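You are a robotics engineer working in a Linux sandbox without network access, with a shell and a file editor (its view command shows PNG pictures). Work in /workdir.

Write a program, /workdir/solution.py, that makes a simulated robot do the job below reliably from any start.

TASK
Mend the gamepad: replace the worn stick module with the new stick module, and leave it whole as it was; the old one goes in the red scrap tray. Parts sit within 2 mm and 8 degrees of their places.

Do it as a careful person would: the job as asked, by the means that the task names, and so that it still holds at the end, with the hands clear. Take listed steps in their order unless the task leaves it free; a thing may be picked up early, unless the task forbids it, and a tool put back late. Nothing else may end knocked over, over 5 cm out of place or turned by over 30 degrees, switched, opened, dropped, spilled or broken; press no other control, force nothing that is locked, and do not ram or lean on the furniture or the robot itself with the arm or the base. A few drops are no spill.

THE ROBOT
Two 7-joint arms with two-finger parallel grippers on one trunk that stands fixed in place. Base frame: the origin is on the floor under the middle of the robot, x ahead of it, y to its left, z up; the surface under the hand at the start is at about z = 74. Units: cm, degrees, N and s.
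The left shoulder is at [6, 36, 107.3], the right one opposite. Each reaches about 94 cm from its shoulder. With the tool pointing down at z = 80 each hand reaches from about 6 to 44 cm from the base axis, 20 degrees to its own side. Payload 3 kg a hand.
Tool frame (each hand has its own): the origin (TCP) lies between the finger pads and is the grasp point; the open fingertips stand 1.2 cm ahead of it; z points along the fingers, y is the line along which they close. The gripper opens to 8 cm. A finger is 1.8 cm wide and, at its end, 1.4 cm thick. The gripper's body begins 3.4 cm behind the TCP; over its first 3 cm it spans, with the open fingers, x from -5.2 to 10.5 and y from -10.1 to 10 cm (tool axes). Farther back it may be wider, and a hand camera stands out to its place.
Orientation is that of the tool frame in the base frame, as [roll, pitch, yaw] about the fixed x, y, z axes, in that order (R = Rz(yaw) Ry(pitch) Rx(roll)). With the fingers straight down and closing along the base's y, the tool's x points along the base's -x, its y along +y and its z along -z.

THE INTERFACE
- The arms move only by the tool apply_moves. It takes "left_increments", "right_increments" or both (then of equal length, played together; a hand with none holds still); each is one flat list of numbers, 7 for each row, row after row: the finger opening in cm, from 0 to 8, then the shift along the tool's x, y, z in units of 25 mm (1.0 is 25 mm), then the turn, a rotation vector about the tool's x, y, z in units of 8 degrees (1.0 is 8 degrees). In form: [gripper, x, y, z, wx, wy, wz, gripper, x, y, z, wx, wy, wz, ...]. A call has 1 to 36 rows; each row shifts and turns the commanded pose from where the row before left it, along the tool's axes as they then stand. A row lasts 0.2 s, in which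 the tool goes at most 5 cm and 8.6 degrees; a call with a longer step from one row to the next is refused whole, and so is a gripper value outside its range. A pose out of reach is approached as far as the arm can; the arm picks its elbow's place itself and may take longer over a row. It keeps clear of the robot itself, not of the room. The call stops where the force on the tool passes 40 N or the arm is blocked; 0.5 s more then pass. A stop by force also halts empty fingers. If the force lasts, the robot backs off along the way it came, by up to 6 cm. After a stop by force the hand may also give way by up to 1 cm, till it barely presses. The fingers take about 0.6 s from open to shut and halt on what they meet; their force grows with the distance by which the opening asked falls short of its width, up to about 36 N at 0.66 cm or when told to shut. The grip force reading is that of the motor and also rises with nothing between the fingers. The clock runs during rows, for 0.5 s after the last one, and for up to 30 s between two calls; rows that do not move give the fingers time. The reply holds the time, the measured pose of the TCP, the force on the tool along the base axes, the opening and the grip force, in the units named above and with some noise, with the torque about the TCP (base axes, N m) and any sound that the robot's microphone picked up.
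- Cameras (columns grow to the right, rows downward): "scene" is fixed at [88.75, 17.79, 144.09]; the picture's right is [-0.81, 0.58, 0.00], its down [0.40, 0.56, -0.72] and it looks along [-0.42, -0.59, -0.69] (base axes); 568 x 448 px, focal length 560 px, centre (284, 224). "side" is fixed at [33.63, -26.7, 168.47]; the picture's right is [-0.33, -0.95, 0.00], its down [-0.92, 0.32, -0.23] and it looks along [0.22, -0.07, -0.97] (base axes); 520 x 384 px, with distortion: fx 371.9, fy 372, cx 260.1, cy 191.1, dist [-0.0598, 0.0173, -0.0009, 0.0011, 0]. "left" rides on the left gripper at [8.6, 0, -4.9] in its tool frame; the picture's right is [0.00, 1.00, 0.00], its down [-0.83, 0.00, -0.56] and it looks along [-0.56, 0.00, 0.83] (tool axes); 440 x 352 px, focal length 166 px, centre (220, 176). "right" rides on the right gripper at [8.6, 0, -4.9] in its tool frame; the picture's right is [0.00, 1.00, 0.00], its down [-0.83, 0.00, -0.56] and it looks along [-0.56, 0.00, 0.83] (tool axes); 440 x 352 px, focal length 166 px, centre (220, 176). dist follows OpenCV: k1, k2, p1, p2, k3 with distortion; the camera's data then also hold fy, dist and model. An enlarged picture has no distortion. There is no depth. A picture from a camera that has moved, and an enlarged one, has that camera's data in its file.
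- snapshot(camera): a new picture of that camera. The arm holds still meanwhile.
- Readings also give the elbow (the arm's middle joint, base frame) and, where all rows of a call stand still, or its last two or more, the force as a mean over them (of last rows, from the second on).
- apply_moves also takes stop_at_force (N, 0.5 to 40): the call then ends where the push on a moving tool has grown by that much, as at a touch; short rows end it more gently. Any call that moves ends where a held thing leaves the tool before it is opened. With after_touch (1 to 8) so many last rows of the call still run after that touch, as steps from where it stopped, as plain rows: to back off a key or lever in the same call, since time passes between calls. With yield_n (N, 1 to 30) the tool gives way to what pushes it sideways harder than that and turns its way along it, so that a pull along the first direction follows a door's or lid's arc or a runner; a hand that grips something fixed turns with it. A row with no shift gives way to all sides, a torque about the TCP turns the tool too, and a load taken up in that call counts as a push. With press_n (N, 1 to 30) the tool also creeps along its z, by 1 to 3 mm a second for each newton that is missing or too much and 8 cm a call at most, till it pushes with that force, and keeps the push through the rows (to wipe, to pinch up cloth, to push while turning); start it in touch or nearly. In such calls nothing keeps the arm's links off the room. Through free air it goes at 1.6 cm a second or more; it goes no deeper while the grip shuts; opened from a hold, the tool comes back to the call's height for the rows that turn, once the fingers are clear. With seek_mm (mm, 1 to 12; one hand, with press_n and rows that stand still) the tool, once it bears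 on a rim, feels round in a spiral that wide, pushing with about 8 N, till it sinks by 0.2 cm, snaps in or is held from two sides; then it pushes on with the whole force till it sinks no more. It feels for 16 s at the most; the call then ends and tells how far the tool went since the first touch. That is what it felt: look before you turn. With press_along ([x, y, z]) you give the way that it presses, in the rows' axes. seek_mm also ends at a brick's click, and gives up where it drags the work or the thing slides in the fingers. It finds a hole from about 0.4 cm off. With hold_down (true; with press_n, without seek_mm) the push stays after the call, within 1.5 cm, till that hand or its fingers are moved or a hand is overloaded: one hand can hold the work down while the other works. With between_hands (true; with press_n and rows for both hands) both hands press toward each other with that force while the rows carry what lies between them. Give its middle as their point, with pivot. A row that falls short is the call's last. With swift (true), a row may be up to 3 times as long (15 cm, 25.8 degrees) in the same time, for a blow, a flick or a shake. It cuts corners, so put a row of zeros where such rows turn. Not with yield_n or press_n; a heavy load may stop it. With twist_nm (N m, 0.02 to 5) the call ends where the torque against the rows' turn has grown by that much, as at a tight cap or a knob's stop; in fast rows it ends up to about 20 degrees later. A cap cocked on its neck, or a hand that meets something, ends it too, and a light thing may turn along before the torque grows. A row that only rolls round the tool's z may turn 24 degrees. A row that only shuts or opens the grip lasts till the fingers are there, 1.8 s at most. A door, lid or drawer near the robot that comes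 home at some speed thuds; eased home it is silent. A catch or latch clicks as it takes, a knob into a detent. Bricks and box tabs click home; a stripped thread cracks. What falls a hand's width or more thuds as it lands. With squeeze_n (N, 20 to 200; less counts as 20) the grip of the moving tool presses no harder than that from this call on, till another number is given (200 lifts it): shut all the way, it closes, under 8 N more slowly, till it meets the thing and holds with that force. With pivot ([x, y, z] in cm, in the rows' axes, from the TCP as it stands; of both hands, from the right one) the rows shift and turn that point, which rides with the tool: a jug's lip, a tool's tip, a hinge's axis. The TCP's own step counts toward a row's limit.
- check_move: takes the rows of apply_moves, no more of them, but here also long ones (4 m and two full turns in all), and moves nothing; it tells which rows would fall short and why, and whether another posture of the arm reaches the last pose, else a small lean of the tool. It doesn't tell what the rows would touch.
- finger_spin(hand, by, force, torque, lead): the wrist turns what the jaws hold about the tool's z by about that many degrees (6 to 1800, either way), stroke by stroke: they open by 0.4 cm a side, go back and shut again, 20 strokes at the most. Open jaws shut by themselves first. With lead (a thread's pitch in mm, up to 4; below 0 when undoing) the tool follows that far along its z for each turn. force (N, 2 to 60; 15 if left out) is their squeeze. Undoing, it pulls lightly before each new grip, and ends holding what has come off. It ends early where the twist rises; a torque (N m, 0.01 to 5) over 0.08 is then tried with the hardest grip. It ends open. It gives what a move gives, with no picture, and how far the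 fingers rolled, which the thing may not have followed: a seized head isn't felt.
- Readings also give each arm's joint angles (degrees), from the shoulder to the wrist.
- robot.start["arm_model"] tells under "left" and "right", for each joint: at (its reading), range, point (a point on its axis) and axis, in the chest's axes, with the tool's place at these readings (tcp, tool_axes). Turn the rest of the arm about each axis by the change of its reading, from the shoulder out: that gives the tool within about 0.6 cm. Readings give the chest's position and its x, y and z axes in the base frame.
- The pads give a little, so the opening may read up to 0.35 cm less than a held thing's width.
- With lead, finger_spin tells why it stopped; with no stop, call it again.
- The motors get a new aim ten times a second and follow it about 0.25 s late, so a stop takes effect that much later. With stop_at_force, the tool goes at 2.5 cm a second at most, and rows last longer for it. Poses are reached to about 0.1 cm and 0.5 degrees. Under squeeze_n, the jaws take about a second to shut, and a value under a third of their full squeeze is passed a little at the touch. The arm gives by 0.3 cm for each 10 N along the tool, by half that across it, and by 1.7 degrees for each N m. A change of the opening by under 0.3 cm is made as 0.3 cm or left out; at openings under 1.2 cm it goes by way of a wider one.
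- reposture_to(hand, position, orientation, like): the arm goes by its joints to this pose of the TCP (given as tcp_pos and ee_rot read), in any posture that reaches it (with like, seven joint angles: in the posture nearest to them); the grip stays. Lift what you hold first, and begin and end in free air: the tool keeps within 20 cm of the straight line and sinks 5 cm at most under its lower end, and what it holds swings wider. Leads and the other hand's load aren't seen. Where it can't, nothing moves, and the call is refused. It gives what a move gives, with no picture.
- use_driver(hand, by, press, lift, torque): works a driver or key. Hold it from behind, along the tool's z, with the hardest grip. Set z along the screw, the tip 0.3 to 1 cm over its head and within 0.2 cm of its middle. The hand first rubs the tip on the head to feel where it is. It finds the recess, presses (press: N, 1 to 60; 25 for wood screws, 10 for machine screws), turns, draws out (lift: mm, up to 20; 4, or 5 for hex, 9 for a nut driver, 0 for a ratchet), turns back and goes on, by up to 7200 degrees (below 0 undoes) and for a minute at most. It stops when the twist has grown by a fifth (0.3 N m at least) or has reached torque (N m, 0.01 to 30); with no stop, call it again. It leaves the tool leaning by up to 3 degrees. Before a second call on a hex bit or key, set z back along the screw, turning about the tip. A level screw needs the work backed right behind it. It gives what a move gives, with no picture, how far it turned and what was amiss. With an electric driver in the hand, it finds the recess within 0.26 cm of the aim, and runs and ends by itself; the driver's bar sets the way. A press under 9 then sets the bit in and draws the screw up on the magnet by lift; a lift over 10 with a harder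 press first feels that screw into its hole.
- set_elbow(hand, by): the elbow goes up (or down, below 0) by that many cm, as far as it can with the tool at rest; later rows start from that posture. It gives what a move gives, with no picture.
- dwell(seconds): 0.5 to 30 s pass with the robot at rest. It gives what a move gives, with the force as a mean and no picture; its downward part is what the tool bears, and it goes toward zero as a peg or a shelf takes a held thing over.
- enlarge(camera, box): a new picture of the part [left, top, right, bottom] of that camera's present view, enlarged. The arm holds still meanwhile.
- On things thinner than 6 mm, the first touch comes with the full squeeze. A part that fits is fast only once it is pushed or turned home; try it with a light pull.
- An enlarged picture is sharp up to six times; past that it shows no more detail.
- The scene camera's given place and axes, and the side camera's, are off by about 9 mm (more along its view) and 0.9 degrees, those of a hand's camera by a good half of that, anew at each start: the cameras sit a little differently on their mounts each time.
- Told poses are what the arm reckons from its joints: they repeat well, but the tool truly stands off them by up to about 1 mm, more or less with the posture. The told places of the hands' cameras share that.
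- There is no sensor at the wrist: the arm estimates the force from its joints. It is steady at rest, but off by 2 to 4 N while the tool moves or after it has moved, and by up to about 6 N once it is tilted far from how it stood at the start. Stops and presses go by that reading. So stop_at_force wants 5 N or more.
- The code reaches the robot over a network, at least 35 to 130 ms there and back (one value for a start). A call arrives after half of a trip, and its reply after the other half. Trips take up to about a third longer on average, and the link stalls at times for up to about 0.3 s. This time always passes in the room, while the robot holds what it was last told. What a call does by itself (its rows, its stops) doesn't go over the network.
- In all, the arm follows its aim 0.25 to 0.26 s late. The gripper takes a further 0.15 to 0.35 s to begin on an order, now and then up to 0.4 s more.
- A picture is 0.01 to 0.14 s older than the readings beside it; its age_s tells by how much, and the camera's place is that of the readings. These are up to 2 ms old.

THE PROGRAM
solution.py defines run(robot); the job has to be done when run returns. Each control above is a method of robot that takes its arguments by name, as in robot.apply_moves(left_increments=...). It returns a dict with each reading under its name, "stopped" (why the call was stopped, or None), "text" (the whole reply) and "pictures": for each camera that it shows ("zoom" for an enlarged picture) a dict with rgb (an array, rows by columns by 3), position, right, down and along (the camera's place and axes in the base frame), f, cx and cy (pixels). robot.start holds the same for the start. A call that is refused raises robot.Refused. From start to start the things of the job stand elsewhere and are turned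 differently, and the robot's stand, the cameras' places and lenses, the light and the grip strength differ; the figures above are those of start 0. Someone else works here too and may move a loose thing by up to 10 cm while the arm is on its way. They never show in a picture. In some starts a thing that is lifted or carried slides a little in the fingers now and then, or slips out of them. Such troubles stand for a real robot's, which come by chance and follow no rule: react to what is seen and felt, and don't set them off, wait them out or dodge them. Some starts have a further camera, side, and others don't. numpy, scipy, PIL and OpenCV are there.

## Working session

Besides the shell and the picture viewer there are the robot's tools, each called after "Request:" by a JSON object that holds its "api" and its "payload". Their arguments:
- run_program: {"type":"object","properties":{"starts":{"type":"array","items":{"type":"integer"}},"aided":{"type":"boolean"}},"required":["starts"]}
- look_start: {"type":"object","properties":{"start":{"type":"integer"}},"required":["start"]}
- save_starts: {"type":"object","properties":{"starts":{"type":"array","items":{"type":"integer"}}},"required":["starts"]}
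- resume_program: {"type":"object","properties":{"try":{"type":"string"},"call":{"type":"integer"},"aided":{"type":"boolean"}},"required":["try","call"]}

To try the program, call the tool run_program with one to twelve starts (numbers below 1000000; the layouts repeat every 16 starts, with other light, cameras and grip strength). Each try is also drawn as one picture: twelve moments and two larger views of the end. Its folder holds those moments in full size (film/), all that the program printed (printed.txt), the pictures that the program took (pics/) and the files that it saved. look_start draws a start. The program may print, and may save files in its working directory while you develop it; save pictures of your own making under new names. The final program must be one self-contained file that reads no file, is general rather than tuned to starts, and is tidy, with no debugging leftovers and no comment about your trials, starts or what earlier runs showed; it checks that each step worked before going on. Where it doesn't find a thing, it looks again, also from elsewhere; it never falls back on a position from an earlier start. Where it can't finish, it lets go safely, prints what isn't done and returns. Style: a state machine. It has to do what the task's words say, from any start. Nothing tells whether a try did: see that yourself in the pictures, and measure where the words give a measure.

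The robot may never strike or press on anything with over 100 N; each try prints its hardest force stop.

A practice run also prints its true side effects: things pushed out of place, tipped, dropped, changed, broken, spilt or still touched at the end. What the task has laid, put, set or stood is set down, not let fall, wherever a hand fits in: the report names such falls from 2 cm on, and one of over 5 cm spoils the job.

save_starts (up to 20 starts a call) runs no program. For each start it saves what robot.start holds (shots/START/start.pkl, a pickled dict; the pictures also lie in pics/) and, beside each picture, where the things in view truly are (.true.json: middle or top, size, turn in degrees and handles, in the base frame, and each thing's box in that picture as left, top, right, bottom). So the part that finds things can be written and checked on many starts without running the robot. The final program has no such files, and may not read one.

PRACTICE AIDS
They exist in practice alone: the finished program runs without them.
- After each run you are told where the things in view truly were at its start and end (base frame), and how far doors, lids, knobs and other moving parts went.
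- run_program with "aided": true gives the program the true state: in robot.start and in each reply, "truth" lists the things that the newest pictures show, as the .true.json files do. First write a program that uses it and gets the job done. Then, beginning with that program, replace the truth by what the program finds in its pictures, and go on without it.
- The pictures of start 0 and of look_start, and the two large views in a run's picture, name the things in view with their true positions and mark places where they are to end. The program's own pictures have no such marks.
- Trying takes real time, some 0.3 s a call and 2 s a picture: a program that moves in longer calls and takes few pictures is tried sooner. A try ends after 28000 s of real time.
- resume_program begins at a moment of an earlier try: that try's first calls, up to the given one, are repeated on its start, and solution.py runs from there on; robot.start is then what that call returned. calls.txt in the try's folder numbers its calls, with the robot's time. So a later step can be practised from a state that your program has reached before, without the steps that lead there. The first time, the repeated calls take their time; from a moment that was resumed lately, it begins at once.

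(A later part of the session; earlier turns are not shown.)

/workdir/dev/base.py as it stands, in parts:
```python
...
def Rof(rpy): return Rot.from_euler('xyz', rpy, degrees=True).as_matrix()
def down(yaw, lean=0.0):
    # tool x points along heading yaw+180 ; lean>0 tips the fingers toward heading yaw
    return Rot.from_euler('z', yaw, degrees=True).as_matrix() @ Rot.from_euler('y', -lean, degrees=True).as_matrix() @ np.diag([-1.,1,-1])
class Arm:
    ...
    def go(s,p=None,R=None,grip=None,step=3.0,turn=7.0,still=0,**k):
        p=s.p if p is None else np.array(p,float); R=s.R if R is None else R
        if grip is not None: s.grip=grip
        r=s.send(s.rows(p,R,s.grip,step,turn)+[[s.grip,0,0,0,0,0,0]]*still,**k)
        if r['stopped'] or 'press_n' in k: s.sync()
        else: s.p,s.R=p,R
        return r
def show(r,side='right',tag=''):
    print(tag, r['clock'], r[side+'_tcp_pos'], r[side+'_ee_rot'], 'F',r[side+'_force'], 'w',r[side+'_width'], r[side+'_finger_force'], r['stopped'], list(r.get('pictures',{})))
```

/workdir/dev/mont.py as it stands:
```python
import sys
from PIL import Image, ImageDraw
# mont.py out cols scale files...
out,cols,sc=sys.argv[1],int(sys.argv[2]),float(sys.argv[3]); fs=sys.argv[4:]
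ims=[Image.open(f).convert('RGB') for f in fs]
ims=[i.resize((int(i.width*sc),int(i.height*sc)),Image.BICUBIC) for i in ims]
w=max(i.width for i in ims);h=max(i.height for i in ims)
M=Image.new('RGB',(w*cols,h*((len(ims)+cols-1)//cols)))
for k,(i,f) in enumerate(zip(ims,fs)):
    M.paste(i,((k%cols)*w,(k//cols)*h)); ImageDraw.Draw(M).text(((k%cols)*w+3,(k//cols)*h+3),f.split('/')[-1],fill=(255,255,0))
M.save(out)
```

View /tmp/a.png

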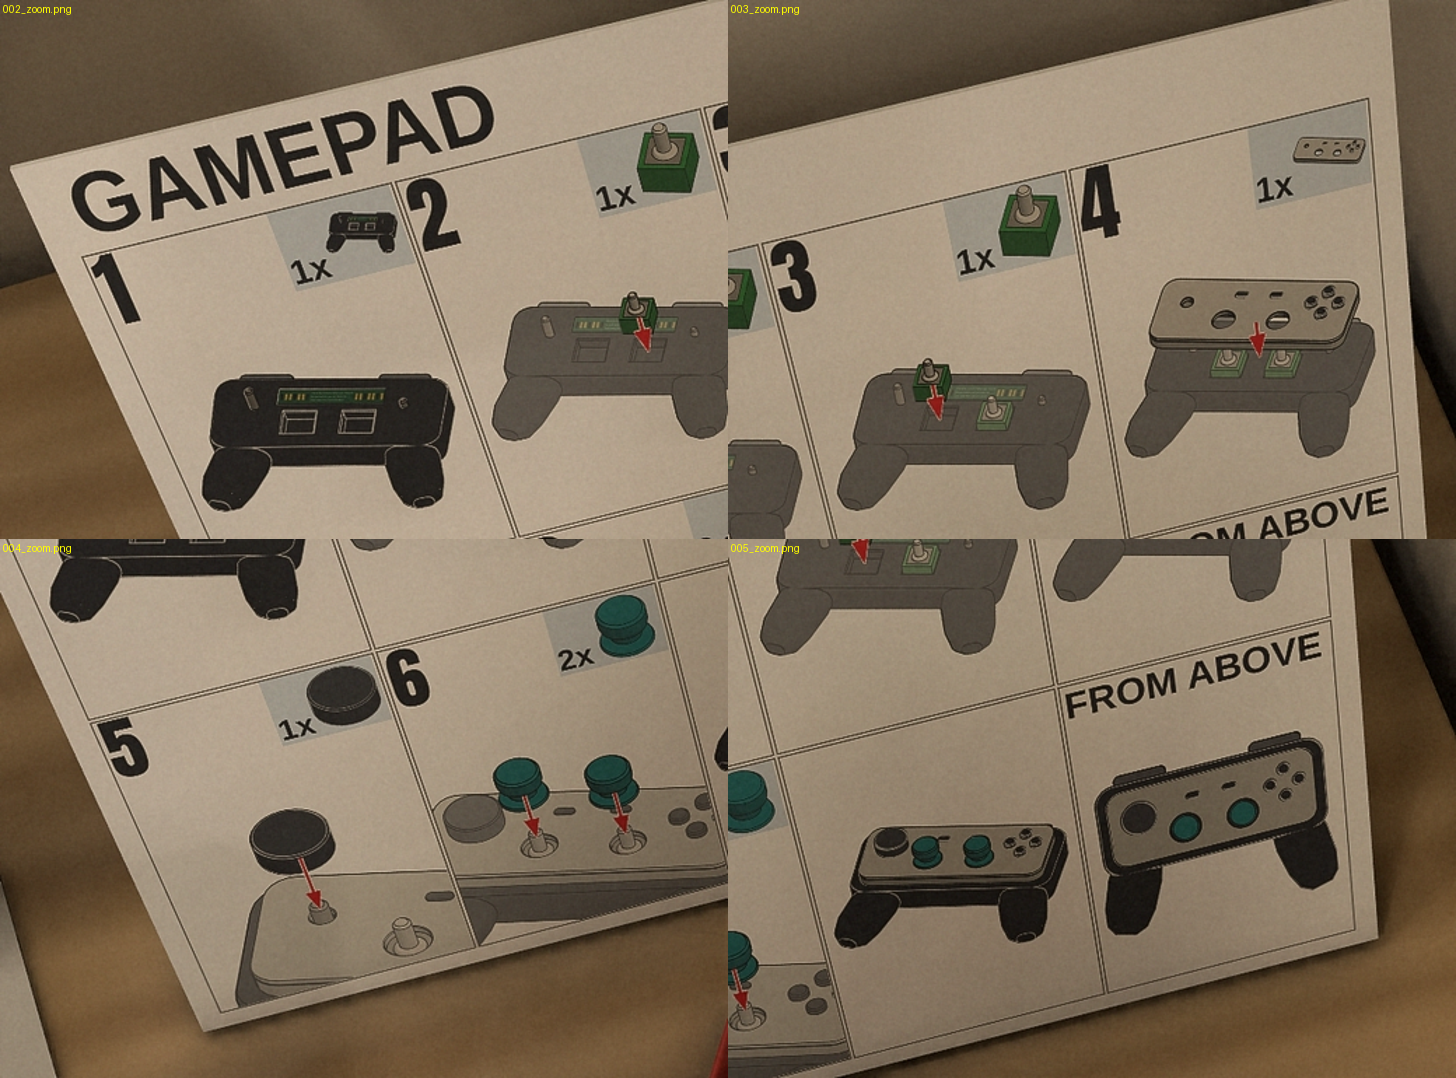

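View /tmp/b.png

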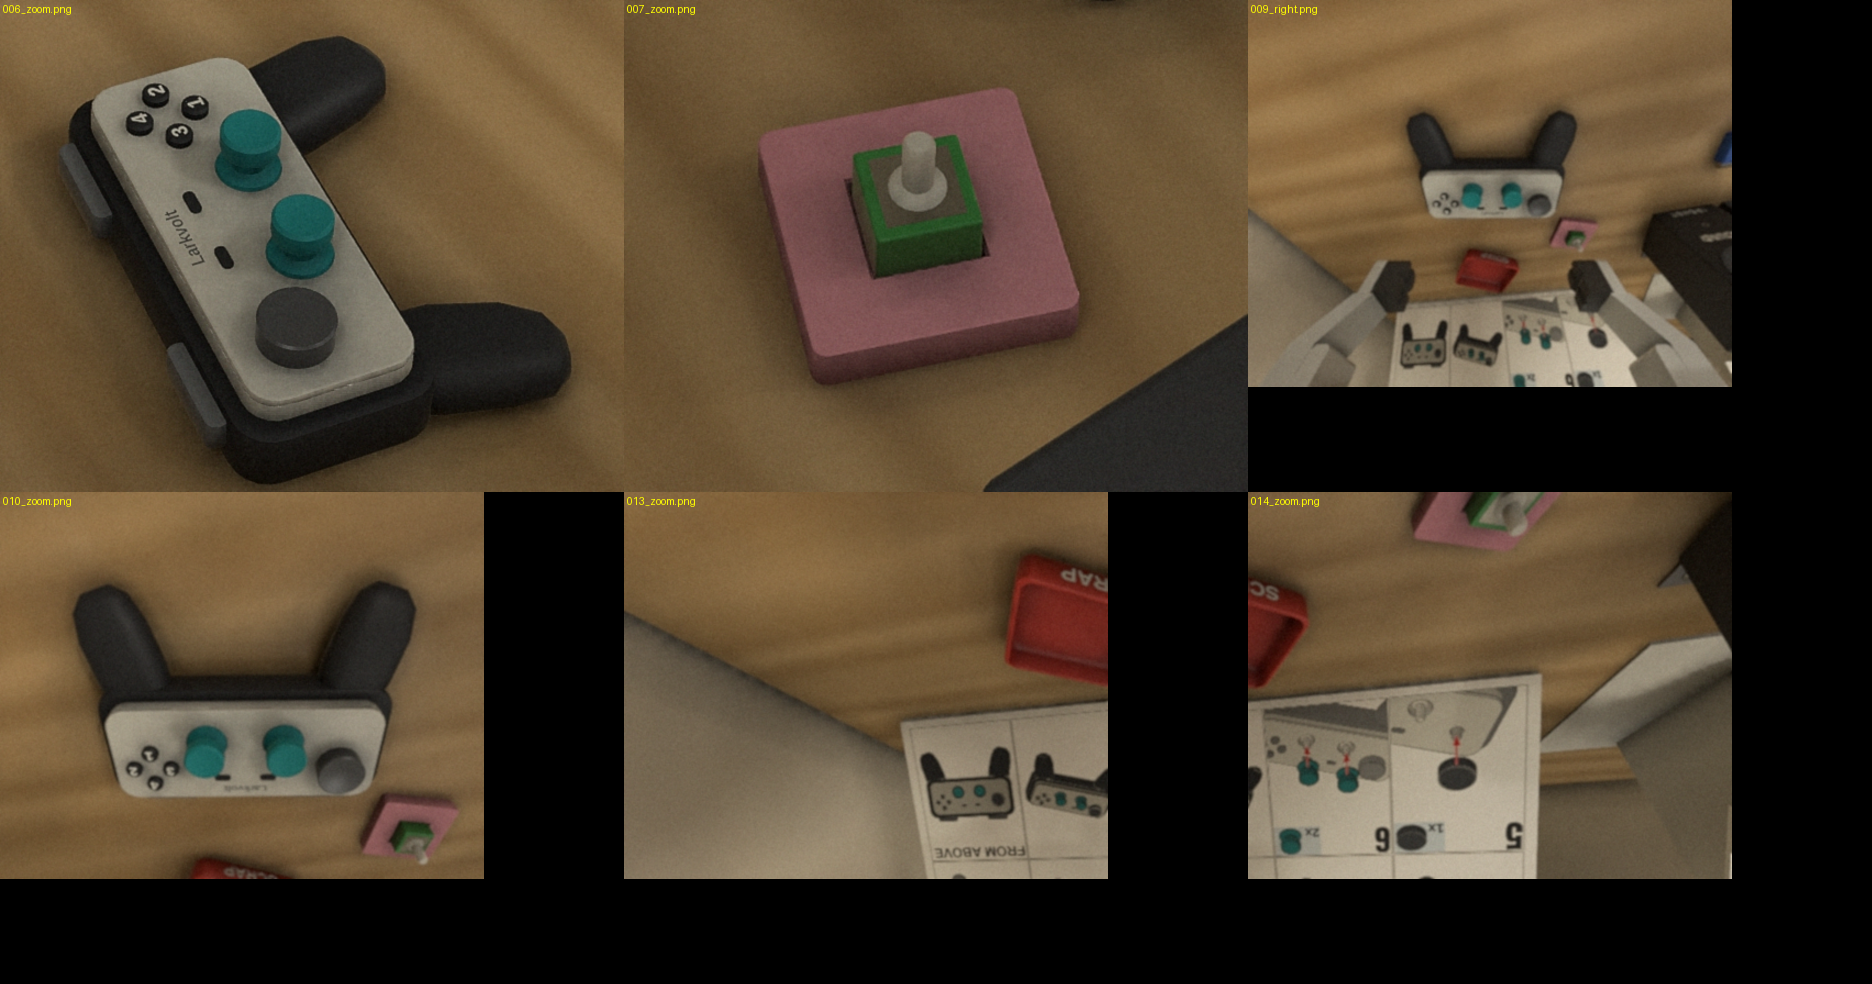

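```bash
cd /workdir; cat >> dev/base.py <<'E'
def tr(r,names=('gamepad shell','faceplate','thumb cap','direction disc','module')):
    for t in r.get('truth',[]):
        if any(n in t['name'] for n in names): print('     T',t['name'],t.get('centre'),t.get('yaw'),t.get('tilt'),t.get('foot_top_z'))
def first(r): 
    L=r['text'].split('\n'); return [l for l in L if not l.startswith(('left','right_','chest','clock','right j'))]
E
cat dev/base.py > solution.py; cat >> solution.py <<'E'
def zoom(robot,A,P,half):
    p=A.pos; R=Rof(A.last['right_ee_rot'])
    c=R.T@(np.array(P)-p)-np.array([8.6,0,-4.9])
    x=c[1]; y=c@np.array([-.827,0,-.562]); z=c@np.array([-.562,0,.827])
    u=220+166.3*x/z; v=176+166.3*y/z; h=half*166.3/z
    return robot.enlarge(camera='right',box=[u-h*1.25,v-h,u+h*1.25,v+h])
def run(robot):
    A=Arm(robot,'right')
    print(type(robot.start['truth']))
    R=down(76)
    c=np.array([49.13,-28.72,0])
    r=A.go(c+[0,0,86],R,grip=4); show(r)
    r=A.go(c+[0,0,79.0],R,step=1.5,still=2); show(r)
    r=zoom(robot,A,c+[0,0,78],3)
    r=A.go(grip=0,still=3,squeeze_n=30); show(r); print(first(r))
    r=zoom(robot,A,c+[0,0,78],3)
    for dz in (0.2,0.4,0.6,0.9,1.2,2):
        r=A.go(c+[0,0,79.0+dz],still=3); show(r); print(first(r))
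        r=robot.enlarge(camera='scene',box=[265,225,385,320]); tr(r)
E
```

```text
(no output)
```

Request:
{"api": "run_program", "payload": {"starts": [0], "aided": true}}

```text
start 0: the program ran to its end; ended at 15 s after 17 calls; force stops 0; side effects: gp thumb right is still touched; picture: runs/003_start0/film.png
truly, at the start (base frame, cm): gamepad shell middle [48.5, -26.6, 75.9], turned -104.0 degrees; stick module middle [60.9, -18.2, 76.0], turned -112.0 degrees; faceplate middle [50.5, -27.1, 76.8], turned -104.0 degrees; thumb cap middle [50.0, -25.0, 78.1], turned -104.0 degrees; thumb cap middle [49.1, -28.7, 78.1], turned -104.0 degrees; direction disc middle [52.2, -22.6, 77.7], turned -104.0 degrees; red scrap tray top [65.8, -31.8, 74.4], turned 56.0 degrees; blue plug middle [52.4, -2.4, 74.6], turned -90.0 degrees; blue plug middle [52.4, 2.4, 74.6], turned -90.0 degrees; blue lead middle [41.2, 0.0, 74.3]; orange plug middle [52.4, 8.6, 74.5], turned -90.0 degrees; orange lead middle [41.2, 11.0, 74.3]; pink parts holder middle [60.9, -18.2, 74.5], turned -112.0 degrees; orange plug middle [52.4, 13.4, 74.5], turned -90.0 degrees; green plug middle [52.7, 19.6, 74.6], turned -90.0 degrees; green lead middle [41.2, 22.0, 74.3]
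truly, at the end (base frame, cm): gamepad shell middle [48.5, -26.6, 75.9], turned -104.0 degrees; stick module middle [60.9, -18.2, 76.0], turned -112.0 degrees; stick module middle [49.1, -28.7, 76.8], turned -104.0 degrees; faceplate middle [50.4, -27.1, 76.8], turned -104.0 degrees; thumb cap middle [50.0, -25.0, 78.1], turned -104.0 degrees; thumb cap middle [49.1, -28.7, 80.0], turned -104.0 degrees; direction disc middle [52.1, -22.6, 77.7], turned -104.0 degrees; red scrap tray top [65.8, -31.8, 74.4], turned 56.0 degrees; pink parts holder middle [60.9, -18.2, 74.5], turned -112.0 degrees; red scrap tray middle [65.8, -31.8, 75.0], turned -124.0 degrees; blue plug middle [52.4, -2.4, 74.6], turned -90.0 degrees; blue plug middle [52.4, 2.4, 74.6], turned -90.0 degrees; blue lead middle [41.2, 0.0, 74.3]; orange plug middle [52.4, 8.6, 74.5], turned -90.0 degrees; orange lead middle [41.2, 11.0, 74.3]; orange plug middle [52.4, 13.4, 74.5], turned -90.0 degrees
hell [48.5, -26.6, 75.9] -104.0 0 [74.0, 77.8]
     T stick module [60.9, -18.2, 76.0] -112.0 0 [74.6, 77.4]
     T stick module [49.1, -28.7, 76.8] -104.0 0 [75.4, 78.2]
     T faceplate [50.4, -27.1, 76.8] -104.0 0 [76.2, 77.5]
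     T thumb cap [50.0, -25.0, 78.1] -104.0 0 [77.2, 78.9]
     T thumb cap [49.1, -28.7, 78.5] -104.0 0 [77.6, 79.3]
     T direction disc [52.1, -22.6, 77.7] -104.0 0 [77.2, 78.1]
 11.2 [49.12, -28.7, 79.61] [-179.9, -0.2, -104.1] F [-1.0, 1.5, -0.2] w 1.77 28.9 None []
[]
     T gamepad shell [48.5, -26.6, 75.9] -104.0 0 [74.0, 77.8]
     T stick module [60.9, -18.2, 76.0] -112.0 0 [74.6, 77.4]
     T stick module [49.1, -28.7, 76.8] -104.0 0 [75.4, 78.2]
     T faceplate [50.4, -27.1, 76.8] -104.0 0 [76.2, 77.5]
     T thumb cap [50.0, -25.0, 78.1] -104.0 0 [77.2, 78.9]
     T thumb cap [49.1, -28.7, 78.7] -104.0 0 [77.8, 79.5]
     T direction disc [52.1, -22.6, 77.7] -104.0 0 [77.2, 78.1]
 12.6 [49.11, -28.71, 79.89] [-179.9, -0.2, -104.1] F [-1.4, 0.8, -0.6] w 1.77 29.7 None []
[]
     T gamepad shell [48.5, -26.6, 75.9] -104.0 0 [74.0, 77.8]
     T stick module [60.9, -18.2, 76.0] -112.0 0 [74.6, 77.4]
     T stick module [49.1, -28.7, 76.8] -104.0 0 [75.4, 78.2]
     T faceplate [50.4, -27.1, 76.8] -104.0 0 [76.2, 77.5]
     T thumb cap [50.0, -25.0, 78.1] -104.0 0 [77.2, 78.9]
     T thumb cap [49.1, -28.7, 78.9] -104.0 0 [78.1, 79.8]
     T direction disc [52.1, -22.6, 77.7] -104.0 0 [77.2, 78.1]
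 14.0 [49.09, -28.7, 80.17] [-179.9, -0.2, -104.1] F [-1.0, 0.9, -0.1] w 1.77 29.6 None []
[]
     T gamepad shell [48.5, -26.6, 75.9] -104.0 0 [74.0, 77.8]
     T stick module [60.9, -18.2, 76.0] -112.0 0 [74.6, 77.4]
     T stick module [49.1, -28.7, 76.8] -104.0 0 [75.4, 78.2]
     T faceplate [50.4, -27.1, 76.8] -104.0 0 [76.2, 77.5]
     T thumb cap [50.0, -25.0, 78.1] -104.0 0 [77.2, 78.9]
     T thumb cap [49.1, -28.7, 79.2] -104.0 0 [78.4, 80.1]
     T direction disc [52.1, -22.6, 77.7] -104.0 0 [77.2, 78.1]
 15.4 [49.1, -28.72, 80.93] [-179.9, -0.2, -104.1] F [-1.3, 1.2, 0.1] w 1.77 29.2 None []
[]
     T gamepad shell [48.5, -26.6, 75.9] -104.0 0 [74.0, 77.8]
     T stick module [60.9, -18.2, 76.0] -112.0 0 [74.6, 77.4]
     T stick module [49.1, -28.7, 76.8] -104.0 0 [75.4, 78.2]
     T faceplate [50.4, -27.1, 76.8] -104.0 0 [76.2, 77.5]
     T thumb cap [50.0, -25.0, 78.1] -104.0 0 [77.2, 78.9]
     T thumb cap [49.1, -28.7, 80.0] -104.0 0 [79.1, 80.9]
     T direction disc [52.1, -22.6, 77.7] -104.0 0 [77.2, 78.1]
```

```bash
cd /workdir; grep -v '  T ' runs/003_start0/printed.txt; P=runs/003_start0/pics; ls $P/*zoom.png; python3 dev/mont.py /tmp/a.png 2 1.3 $(ls $P/*zoom.png | sed -n '1p;2p;3p;8p')
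```

```text
<class 'list'>
 2.8 [49.07, -28.64, 85.9] [180.0, -0.3, -103.9] F [-0.8, -0.8, -0.9] w 4.0 0.2 None []
 4.7 [49.09, -28.71, 79.02] [-180.0, -0.2, -104.1] F [0.3, -0.3, 1.2] w 4.0 0.1 None []
 6.9 [49.1, -28.73, 79.03] [-179.9, -0.2, -104.1] F [0.3, 0.5, 1.4] w 1.77 28.9 None []
[]
 8.3 [49.11, -28.69, 79.24] [-179.9, -0.2, -104.1] F [-0.2, 1.7, -0.2] w 1.77 29.5 None []
['heard: pop']
 9.7 [49.12, -28.7, 79.4] [-179.9, -0.2, -104.1] F [0.0, 1.8, 0.0] w 1.77 29.0 None []
[]
 11.2 [49.12, -28.7, 79.61] [-179.9, -0.2, -104.1] F [-1.0, 1.5, -0.2] w 1.77 28.9 None []
[]
 12.6 [49.11, -28.71, 79.89] [-179.9, -0.2, -104.1] F [-1.4, 0.8, -0.6] w 1.77 29.7 None []
[]
 14.0 [49.09, -28.7, 80.17] [-179.9, -0.2, -104.1] F [-1.0, 0.9, -0.1] w 1.77 29.6 None []
[]
 15.4 [49.1, -28.72, 80.93] [-179.9, -0.2, -104.1] F [-1.3, 1.2, 0.1] w 1.77 29.2 None []
[]
runs/003_start0/pics/003_zoom.png
runs/003_start0/pics/006_zoom.png
runs/003_start0/pics/008_zoom.png
runs/003_start0/pics/010_zoom.png
runs/003_start0/pics/012_zoom.png
runs/003_start0/pics/015_zoom.png
runs/003_start0/pics/017_zoom.png
runs/003_start0/pics/019_zoom.png
```

View /tmp/a.png

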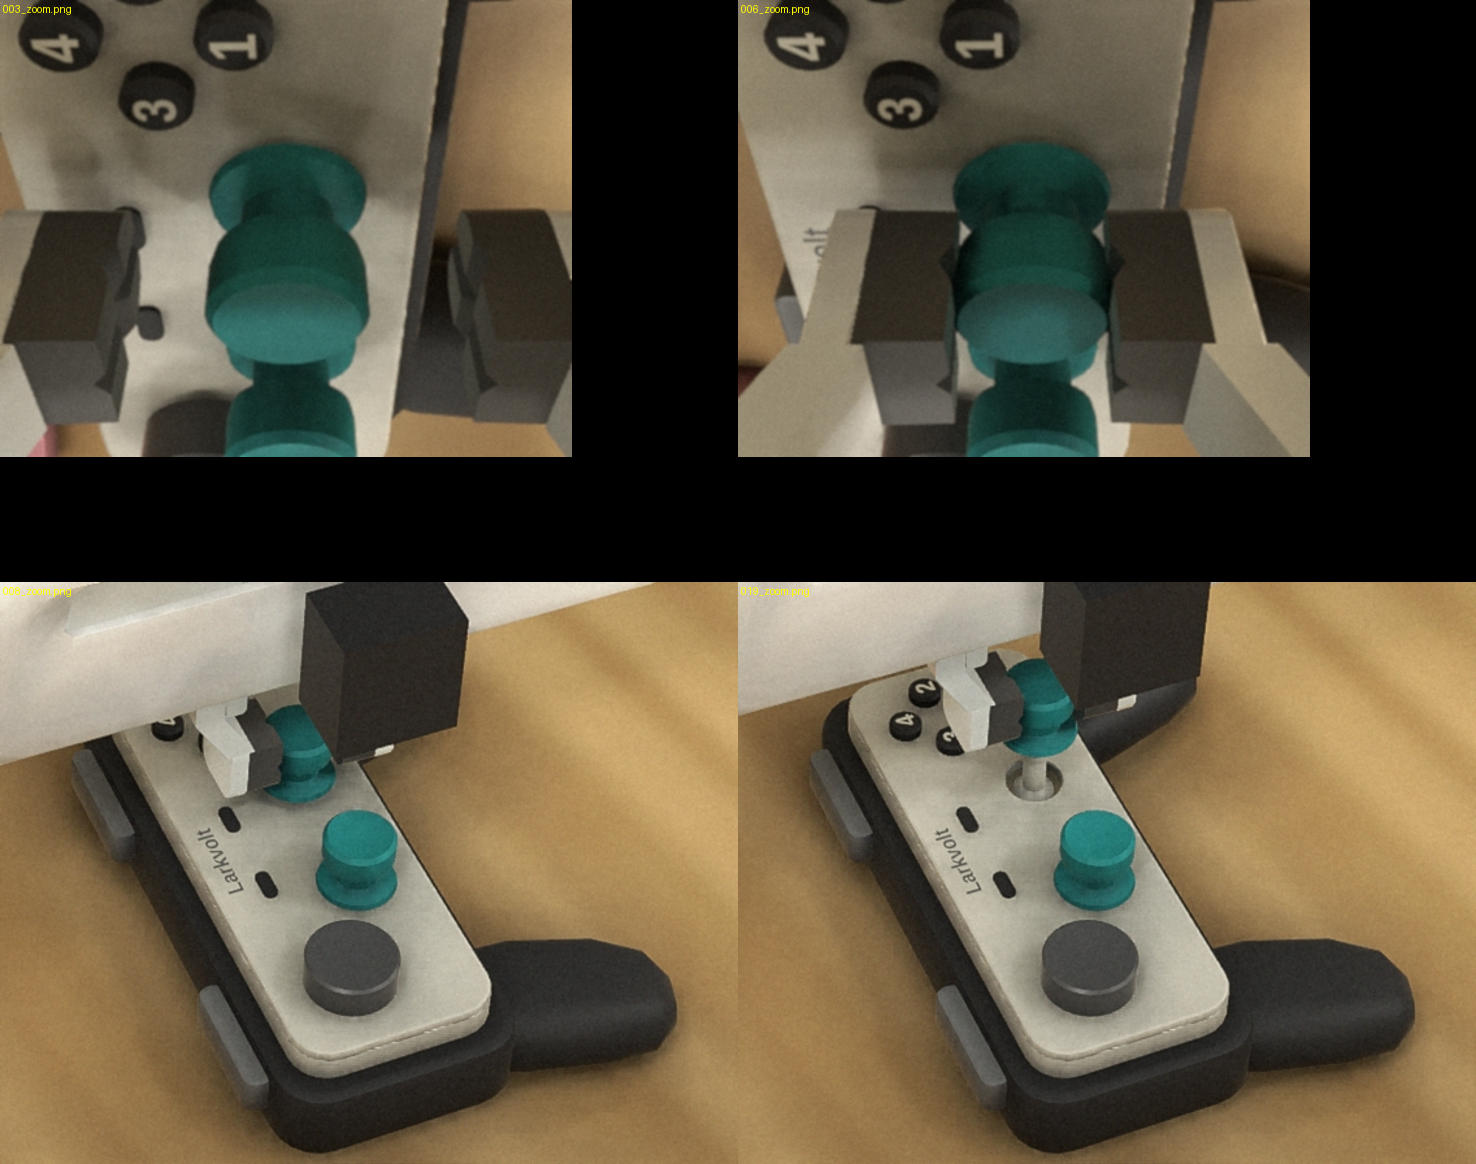

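```bash
cd /workdir; cat >> dev/base.py <<'E'
def zoom(robot,A,P,half,side='right'):
    p=np.array(A.last[side+'_tcp_pos']); R=Rof(A.last[side+'_ee_rot'])
    c=R.T@(np.array(P)-p)-np.array([8.6,0,-4.9])
    x=c[1]; y=c@np.array([-.827,0,-.562]); z=c@np.array([-.562,0,.827])
    u=220+166.3*x/z; v=176+166.3*y/z; h=half*166.3/z
    return robot.enlarge(camera=side,box=[max(0,u-h*1.25),max(0,v-h),min(440,u+h*1.25),min(352,v+h)])
def S(r,tag=''):
    show(r,tag=tag); f=first(r)
    if f: print('      >>',f)
E
cat dev/base.py > solution.py; cat >> solution.py <<'E'
def run(robot):
    A=Arm(robot,'right')
    yaw=-104; U=np.array([np.cos(np.radians(yaw)),np.sin(np.radians(yaw)),0]); V=np.array([-U[1],U[0],0]); Z=np.array([0,0,1.])
    O=np.array([50.46,-27.08,0])
    R=down(76)
    def move(c,z,dest,zd,open_,tag):
        A.go(c+Z*84,R,grip=open_)
        S(A.go(c+Z*z,step=1.5,still=1),tag)
        S(A.go(grip=0,still=3,squeeze_n=30))
        S(A.go(c+Z*(z+0.3),step=0.1,still=2))
        S(A.go(c+Z*(z+2.5),step=0.5,still=2))
        A.go(c+Z*84); tr(zoom(robot,A,A.p,4))
        A.go(dest+Z*84); A.go(dest+Z*(zd+1),step=1.5)
        S(A.go(dest+Z*(zd-0.6),step=0.2,stop_at_force=5),'set')
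        S(A.go(grip=open_,still=3))
        A.go(dest+Z*84)
    move(O+1.9*U-0.9*V,79.0,np.array([42,-40,0.]),75.8,4,'capR')
    move(O-1.9*U-0.9*V,79.0,np.array([41,-44,0.]),75.8,4,'capL')
    move(O-4.8*U+0.6*V,78.6,np.array([40,-48,0.]),75.4,4.4,'disc')
    A.go(O+Z*84); zoom(robot,A,O+Z*77,7)
    move(O,77.6,np.array([54,-44,0.]),75.4,7.4,'plate')
    A.go(O+Z*84); zoom(robot,A,O+Z*77,7);zoom(robot,A,O+Z*77-0.9*V,3.5)
    tr(robot.enlarge(camera='scene',box=[265,225,385,320]))
    tr(robot.snapshot(camera='scene'))
    A.go(O+Z*84+V*0,down(-14)); zoom(robot,A,O+Z*77,6);zoom(robot,A,O+Z*77-0.9*V,3)
E
```

```text
(no output)
```

Request:
{"api": "run_program", "payload": {"starts": [0], "aided": true}}

```text
start 0: the program ran to its end; ended at 82 s after 58 calls; force stops 0; side effects: none; picture: runs/004_start0/film.png
truly, at the start (base frame, cm): gamepad shell middle [48.5, -26.6, 75.9], turned -104.0 degrees; stick module middle [60.9, -18.2, 76.0], turned -112.0 degrees; faceplate middle [50.5, -27.1, 76.8], turned -104.0 degrees; thumb cap middle [50.0, -25.0, 78.1], turned -104.0 degrees; thumb cap middle [49.1, -28.7, 78.1], turned -104.0 degrees; direction disc middle [52.2, -22.6, 77.7], turned -104.0 degrees; red scrap tray top [65.8, -31.8, 74.4], turned 56.0 degrees; blue plug middle [52.4, -2.4, 74.6], turned -90.0 degrees; blue plug middle [52.4, 2.4, 74.6], turned -90.0 degrees; blue lead middle [41.2, 0.0, 74.3]; orange plug middle [52.4, 8.6, 74.5], turned -90.0 degrees; orange lead middle [41.2, 11.0, 74.3]; pink parts holder middle [60.9, -18.2, 74.5], turned -112.0 degrees; orange plug middle [52.4, 13.4, 74.5], turned -90.0 degrees; green plug middle [52.7, 19.6, 74.6], turned -90.0 degrees; green lead middle [41.2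, 22.0, 74.3]
truly, at the end (base frame, cm): gamepad shell middle [52.2, -43.0, 75.9], turned -105.0 degrees; stick module middle [60.9, -18.2, 76.0], turned -112.0 degrees; stick module middle [52.8, -45.1, 76.8], turned -105.0 degrees; faceplate middle [54.1, -43.5, 76.8], turned -105.0 degrees; thumb cap middle [40.9, -44.0, 74.9], turned -104.0 degrees; thumb cap middle [42.0, -40.0, 74.9], turned -104.0 degrees; direction disc middle [40.0, -48.0, 74.4], turned -104.0 degrees; worn stick module middle [53.7, -41.5, 76.8], turned -105.0 degrees; red scrap tray top [65.8, -31.8, 74.4], turned 56.0 degrees; pink parts holder middle [60.9, -18.2, 74.5], turned -112.0 degrees; red scrap tray middle [65.8, -31.8, 75.0], turned -124.0 degrees; blue plug middle [52.4, -2.4, 74.6], turned -90.0 degrees; blue plug middle [52.4, 2.4, 74.6], turned -90.0 degrees; blue lead middle [41.2, 0.0, 74.3]; orange plug middle [52.4, 8.6, 74.5], turned -90.0 degrees; orange lead middle [41.2, 11.0, 74.3]
  >> ["stopped in row 6 (right hand): the force on the tool changed by as much as was asked; the commanded pose now lies on the row's line, as far along as the tool got"]
 56.0 [40.03, -48.0, 75.53] [179.9, -0.1, -104.1] F [-0.7, 1.2, 2.0] w 4.42 0.0 None []
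plate 62.8 [50.39, -27.1, 77.62] [179.8, -0.2, -104.0] F [-1.4, -0.7, -1.2] w 7.41 0.1 None []
 64.9 [50.39, -27.11, 77.63] [-180.0, 0.3, -104.1] F [-0.8, -0.6, -0.5] w 5.36 28.2 None []
 66.5 [50.39, -27.16, 77.89] [-180.0, 0.2, -104.1] F [-0.3, 0.1, -3.9] w 5.36 29.1 None []
 68.5 [50.38, -27.19, 80.12] [-180.0, 0.3, -104.1] F [-0.7, -1.2, -3.2] w 5.36 29.1 None []
     T gamepad shell [48.6, -26.1, 82.3] -105.0 0 [80.4, 84.2]
     T stick module [60.9, -18.2, 76.0] -112.0 0 [74.6, 77.4]
     T stick module [49.1, -28.2, 83.2] -105.0 0 [81.8, 84.6]
     T faceplate [50.5, -26.6, 83.2] -105.0 0 [82.6, 83.9]
     T thumb cap [40.9, -44.0, 74.9] -104.0 0 [74.0, 75.7]
     T thumb cap [42.0, -40.0, 74.9] -104.0 0 [74.0, 75.7]
     T direction disc [40.0, -48.0, 74.4] -104.0 0 [74.0, 74.9]
     T worn stick module [50.1, -24.5, 83.2] -105.0 0 [81.8, 84.6]
set 73.9 [53.97, -44.11, 77.52] [-179.8, 0.1, -104.0] F [-1.0, 0.1, 3.6] w 5.36 28.8 stopped in row 2 (right hand): the force on the tool changed by as much as was asked; the commanded pose now lies on the row's line, as far along as the tool got []
      >> ["stopped in row 2 (right hand): the force on the tool changed by as much as was asked; the commanded pose now lies on the row's line, as far along as the tool got"]
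 75.5 [54.03, -44.03, 77.47] [-179.8, 0.1, -104.0] F [-0.8, -0.2, 1.8] w 7.36 0.0 None []
     T gamepad shell [52.2, -43.0, 75.9] -105.0 0 [74.0, 77.8]
     T stick module [60.9, -18.2, 76.0] -112.0 0 [74.6, 77.4]
     T faceplate [54.1, -43.5, 76.8] -105.0 0 [76.2, 77.5]
     T thumb cap [40.9, -44.0, 74.9] -104.0 0 [74.0, 75.7]
     T thumb cap [42.0, -40.0, 74.9] -104.0 0 [74.0, 75.7]
     T direction disc [40.0, -48.0, 74.4] -104.0 0 [74.0, 74.9]
     T gamepad shell [52.2, -43.0, 75.9] -105.0 0 [74.0, 77.8]
     T stick module [60.9, -18.2, 76.0] -112.0 0 [74.6, 77.4]
     T stick module [52.8, -45.1, 76.8] -105.0 0 [75.4, 78.2]
     T faceplate [54.1, -43.5, 76.8] -105.0 0 [76.2, 77.5]
     T thumb cap [40.9, -44.0, 74.9] -104.0 0 [74.0, 75.7]
     T thumb cap [42.0, -40.0, 74.9] -104.0 0 [74.0, 75.7]
     T direction disc [40.0, -48.0, 74.4] -104.0 0 [74.0, 74.9]
     T worn stick module [53.7, -41.5, 76.8] -105.0 0 [75.4, 78.2]
```

```bash
cd /workdir; grep -v '  T ' runs/004_start0/printed.txt | cut -c1-130; cat runs/004_start0/calls.txt | tr '\n' ';'; P=runs/004_start0/pics; ls $P/*zoom.png; python3 dev/mont.py /tmp/a.png 3 1.2 $(ls $P/*zoom.png | sed -n '1p;2p;3p;4p;5p') $(ls $P/*scene.png | tail -1)
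```

```text
capR 4.3 [49.13, -28.69, 78.99] [179.9, 0.2, -104.0] F [0.3, -0.2, 0.2] w 4.0 0.1 None []
 6.5 [49.13, -28.7, 79.0] [179.9, 0.1, -104.0] F [0.7, -0.4, 0.8] w 1.77 29.0 None []
 8.0 [49.12, -28.66, 79.35] [-179.9, 0.1, -104.0] F [1.3, 0.3, -0.7] w 1.77 29.5 None []
      >> ['heard: pop']
 10.0 [49.08, -28.71, 81.51] [-179.9, 0.1, -104.0] F [1.9, -0.1, -0.1] w 1.77 29.9 None []
set 16.0 [42.01, -40.0, 75.8] [-179.9, 0.1, -103.9] F [-0.7, 1.8, 1.2] w 1.77 29.6 stopped in row 7 (right hand): the force on the
      >> ["stopped in row 7 (right hand): the force on the tool changed by as much as was asked; the commanded pose now lies on th
 18.0 [42.01, -40.0, 75.8] [-179.9, 0.1, -103.9] F [-0.8, 1.7, 1.1] w 3.96 0.1 None []
capL 22.4 [50.01, -25.02, 78.97] [180.0, -0.1, -104.1] F [0.7, 0.4, 0.9] w 3.96 0.1 None []
 25.0 [50.03, -25.02, 78.98] [179.8, -0.1, -104.1] F [1.0, 0.3, 0.8] w 1.77 29.8 None []
 26.6 [50.01, -25.02, 79.22] [179.9, -0.1, -104.1] F [0.7, 0.7, 0.4] w 1.77 30.0 None []
      >> ['heard: pop']
 28.5 [50.03, -25.03, 81.45] [179.9, -0.1, -104.1] F [-0.4, 0.0, -0.7] w 1.77 29.7 None []
set 35.1 [40.93, -44.0, 75.78] [179.9, -0.1, -104.1] F [-0.9, -0.5, 2.0] w 1.77 29.5 stopped in row 8 (right hand): the force on t
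      >> ["stopped in row 8 (right hand): the force on the tool changed by as much as was asked; the commanded pose now lies on th
 36.7 [40.94, -44.0, 75.78] [179.9, -0.1, -104.1] F [-0.8, -0.5, 2.0] w 3.96 0.1 None []
disc 41.8 [52.25, -22.66, 78.5] [179.9, -0.1, -104.1] F [-0.2, 1.8, 1.1] w 4.37 0.0 None []
 43.9 [52.23, -22.65, 78.5] [179.9, -0.1, -104.1] F [-0.1, 1.9, 1.0] w 2.3 28.4 None []
 45.5 [52.19, -22.66, 78.82] [179.9, 0.0, -104.1] F [0.9, 2.2, -1.7] w 2.3 28.7 None []
 47.4 [52.24, -22.62, 81.12] [179.9, -0.1, -104.1] F [1.8, 0.9, 0.0] w 2.3 28.0 None []
      >> ['heard: pop']
set 54.3 [40.03, -48.0, 75.53] [179.9, -0.1, -104.1] F [-0.7, 1.2, 2.1] w 2.3 28.1 stopped in row 6 (right hand): the force on the
      >> ["stopped in row 6 (right hand): the force on the tool changed by as much as was asked; the commanded pose now lies on th
 56.0 [40.03, -48.0, 75.53] [179.9, -0.1, -104.1] F [-0.7, 1.2, 2.0] w 4.42 0.0 None []
plate 62.8 [50.39, -27.1, 77.62] [179.8, -0.2, -104.0] F [-1.4, -0.7, -1.2] w 7.41 0.1 None []
 64.9 [50.39, -27.11, 77.63] [-180.0, 0.3, -104.1] F [-0.8, -0.6, -0.5] w 5.36 28.2 None []
 66.5 [50.39, -27.16, 77.89] [-180.0, 0.2, -104.1] F [-0.3, 0.1, -3.9] w 5.36 29.1 None []
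 68.5 [50.38, -27.19, 80.12] [-180.0, 0.3, -104.1] F [-0.7, -1.2, -3.2] w 5.36 29.1 None []
set 73.9 [53.97, -44.11, 77.52] [-179.8, 0.1, -104.0] F [-1.0, 0.1, 3.6] w 5.36 28.8 stopped in row 2 (right hand): the force on t
      >> ["stopped in row 2 (right hand): the force on the tool changed by as much as was asked; the commanded pose now lies on th
 75.5 [54.03, -44.03, 77.47] [-179.8, 0.1, -104.0] F [-0.8, -0.2, 1.8] w 7.36 0.0 None []
1 2.8 s apply_moves;2 4.3 s apply_moves;3 6.5 s apply_moves;4 8.0 s apply_moves;5 10.0 s apply_moves;6 10.9 s apply_moves;7 10.9 s enlarge;8 12.5 s apply_moves;9 14.1 s apply_moves;10 16.0 s apply_moves;11 18.0 s apply_moves;12 19.1 s apply_moves;13 20.9 s apply_moves;14 22.4 s apply_moves;15 25.0 s apply_moves;16 26.6 s apply_moves;17 28.5 s apply_moves;18 29.3 s apply_moves;19 29.3 s enlarge;20 31.5 s apply_moves;21 33.0 s apply_moves;22 35.1 s apply_moves;23 36.7 s apply_moves;24 37.8 s apply_moves;25 40.2 s apply_moves;26 41.8 s apply_moves;27 43.9 s apply_moves;28 45.5 s apply_moves;29 47.4 s apply_moves;30 48.2 s apply_moves;31 48.2 s enlarge;32 50.8 s apply_moves;33 52.5 s apply_moves;34 54.3 s apply_moves;35 56.0 s apply_moves;36 57.4 s apply_moves;37 59.6 s apply_moves;38 59.6 s enlarge;39 60.9 s apply_moves;40 62.8 s apply_moves;41 64.9 s apply_moves;42 66.5 s apply_moves;43 68.5 s apply_moves;44 69.4 s apply_moves;45 69.5 s enlarge;46 71.2 s apply_moves;47 73.0 s apply_moves;48 73.9 s apply_moves;49 75.5 s apply_moves;50 76.7 s apply_moves;51 78.4 s apply_moves;52 78.5 s enlarge;53 78.5 s enlarge;54 78.6 s enlarge;55 78.7 s snapshot;56 81.8 s apply_moves;57 81.9 s enlarge;58 81.9 s enlarge;runs/004_start0/pics/008_zoom.png
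runs/004_start0/pics/023_zoom.png
runs/004_start0/pics/039_zoom.png
runs/004_start0/pics/048_zoom.png
runs/004_start0/pics/056_zoom.png
runs/004_start0/pics/065_zoom.png
runs/004_start0/pics/066_zoom.png
runs/004_start0/pics/067_zoom.png
runs/004_start0/pics/070_zoom.png
runs/004_start0/pics/071_zoom.png
```

View /tmp/a.png

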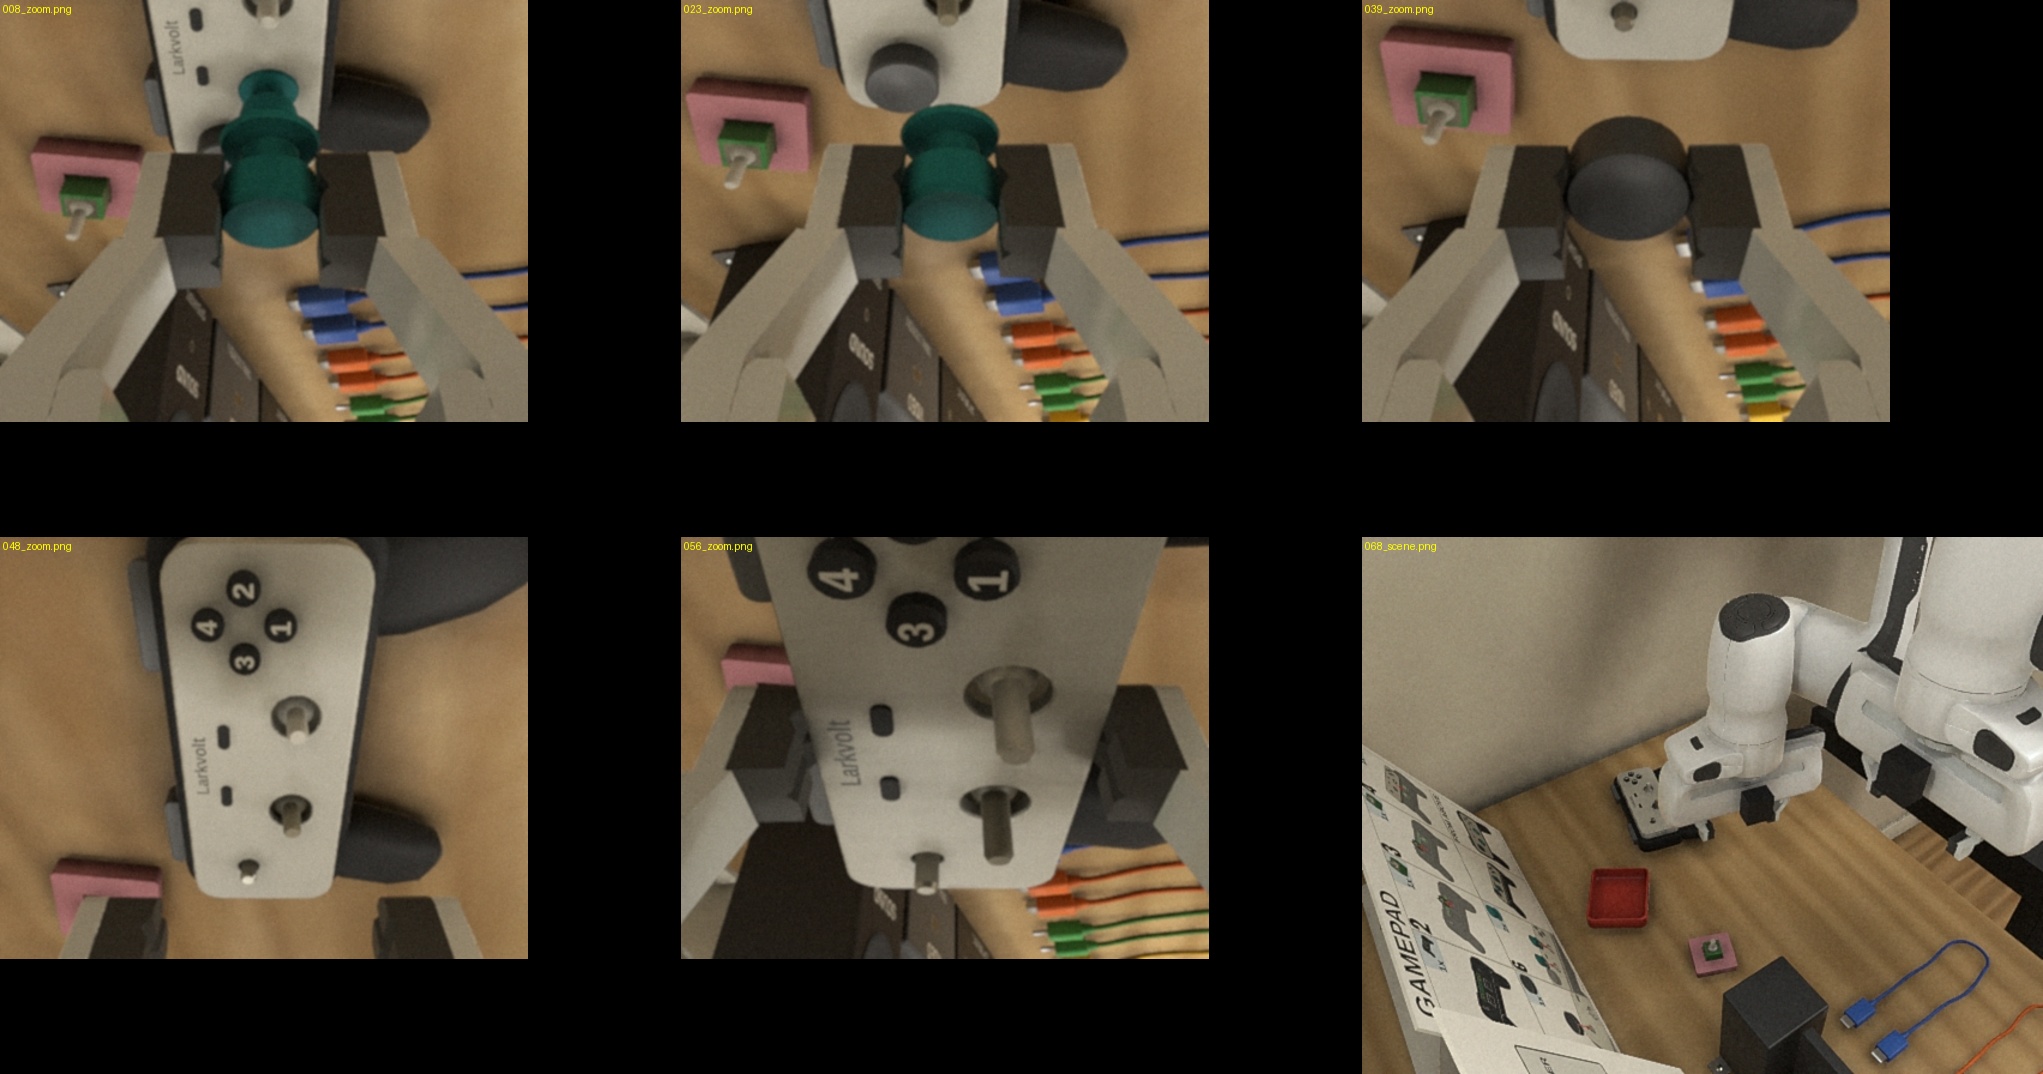

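```bash
cd /workdir; cat dev/base.py > solution.py; cat >> solution.py <<'E'
def run(robot):
    A=Arm(robot,'right'); L=Arm(robot,'left'); A.grip=7.4
    yaw=-105; U=np.array([np.cos(np.radians(yaw)),np.sin(np.radians(yaw)),0]); V=np.array([-U[1],U[0],0]); Z=np.array([0,0,1.])
    r=robot.snapshot(camera='scene'); tr(r)
    O=np.array([t for t in r['truth'] if t['name']=='faceplate'][0]['centre']); O[2]=0
    A.go(O+Z*90+U*2,down(75))
    H=O-5.9*U-5.0*V
    RL=down(yaw,18)
    show(L.go(H+Z*88-U*3,RL,grip=0),'left')
    zoom(robot,L,H+Z*76,8,'left')
    show(L.go(H+Z*78.5),'left')
    r=L.go(H+Z*76.0,step=0.3,stop_at_force=6); show(r,'left'); print(r['text'])
    r=L.go(still=6,press_n=15,hold_down=True); show(r,'left'); print(r['text'])
    tr(robot.snapshot(camera='scene'))
    c=O+U*0
    rows=A.rows(c+Z*77.6,down(75),7.4,1.5)
    print(robot.check_move(right_increments=[float(v) for row in rows for v in row])['text'])
    S(A.go(c+Z*77.6,step=1.5,still=1))
    robot.snapshot(camera='scene'); robot.snapshot(camera='side')
    S(A.go(grip=0,still=3,squeeze_n=36))
    for dz in (0.1,0.2,0.3,0.4,0.5,0.6,0.8,1.0,1.5):
        r=A.go(c+Z*(77.6+dz),step=0.1,still=3); S(r); show(r,'left')
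        tr(robot.snapshot(camera='scene'),('shell','plate'))
E
```

```text
(no output)
```

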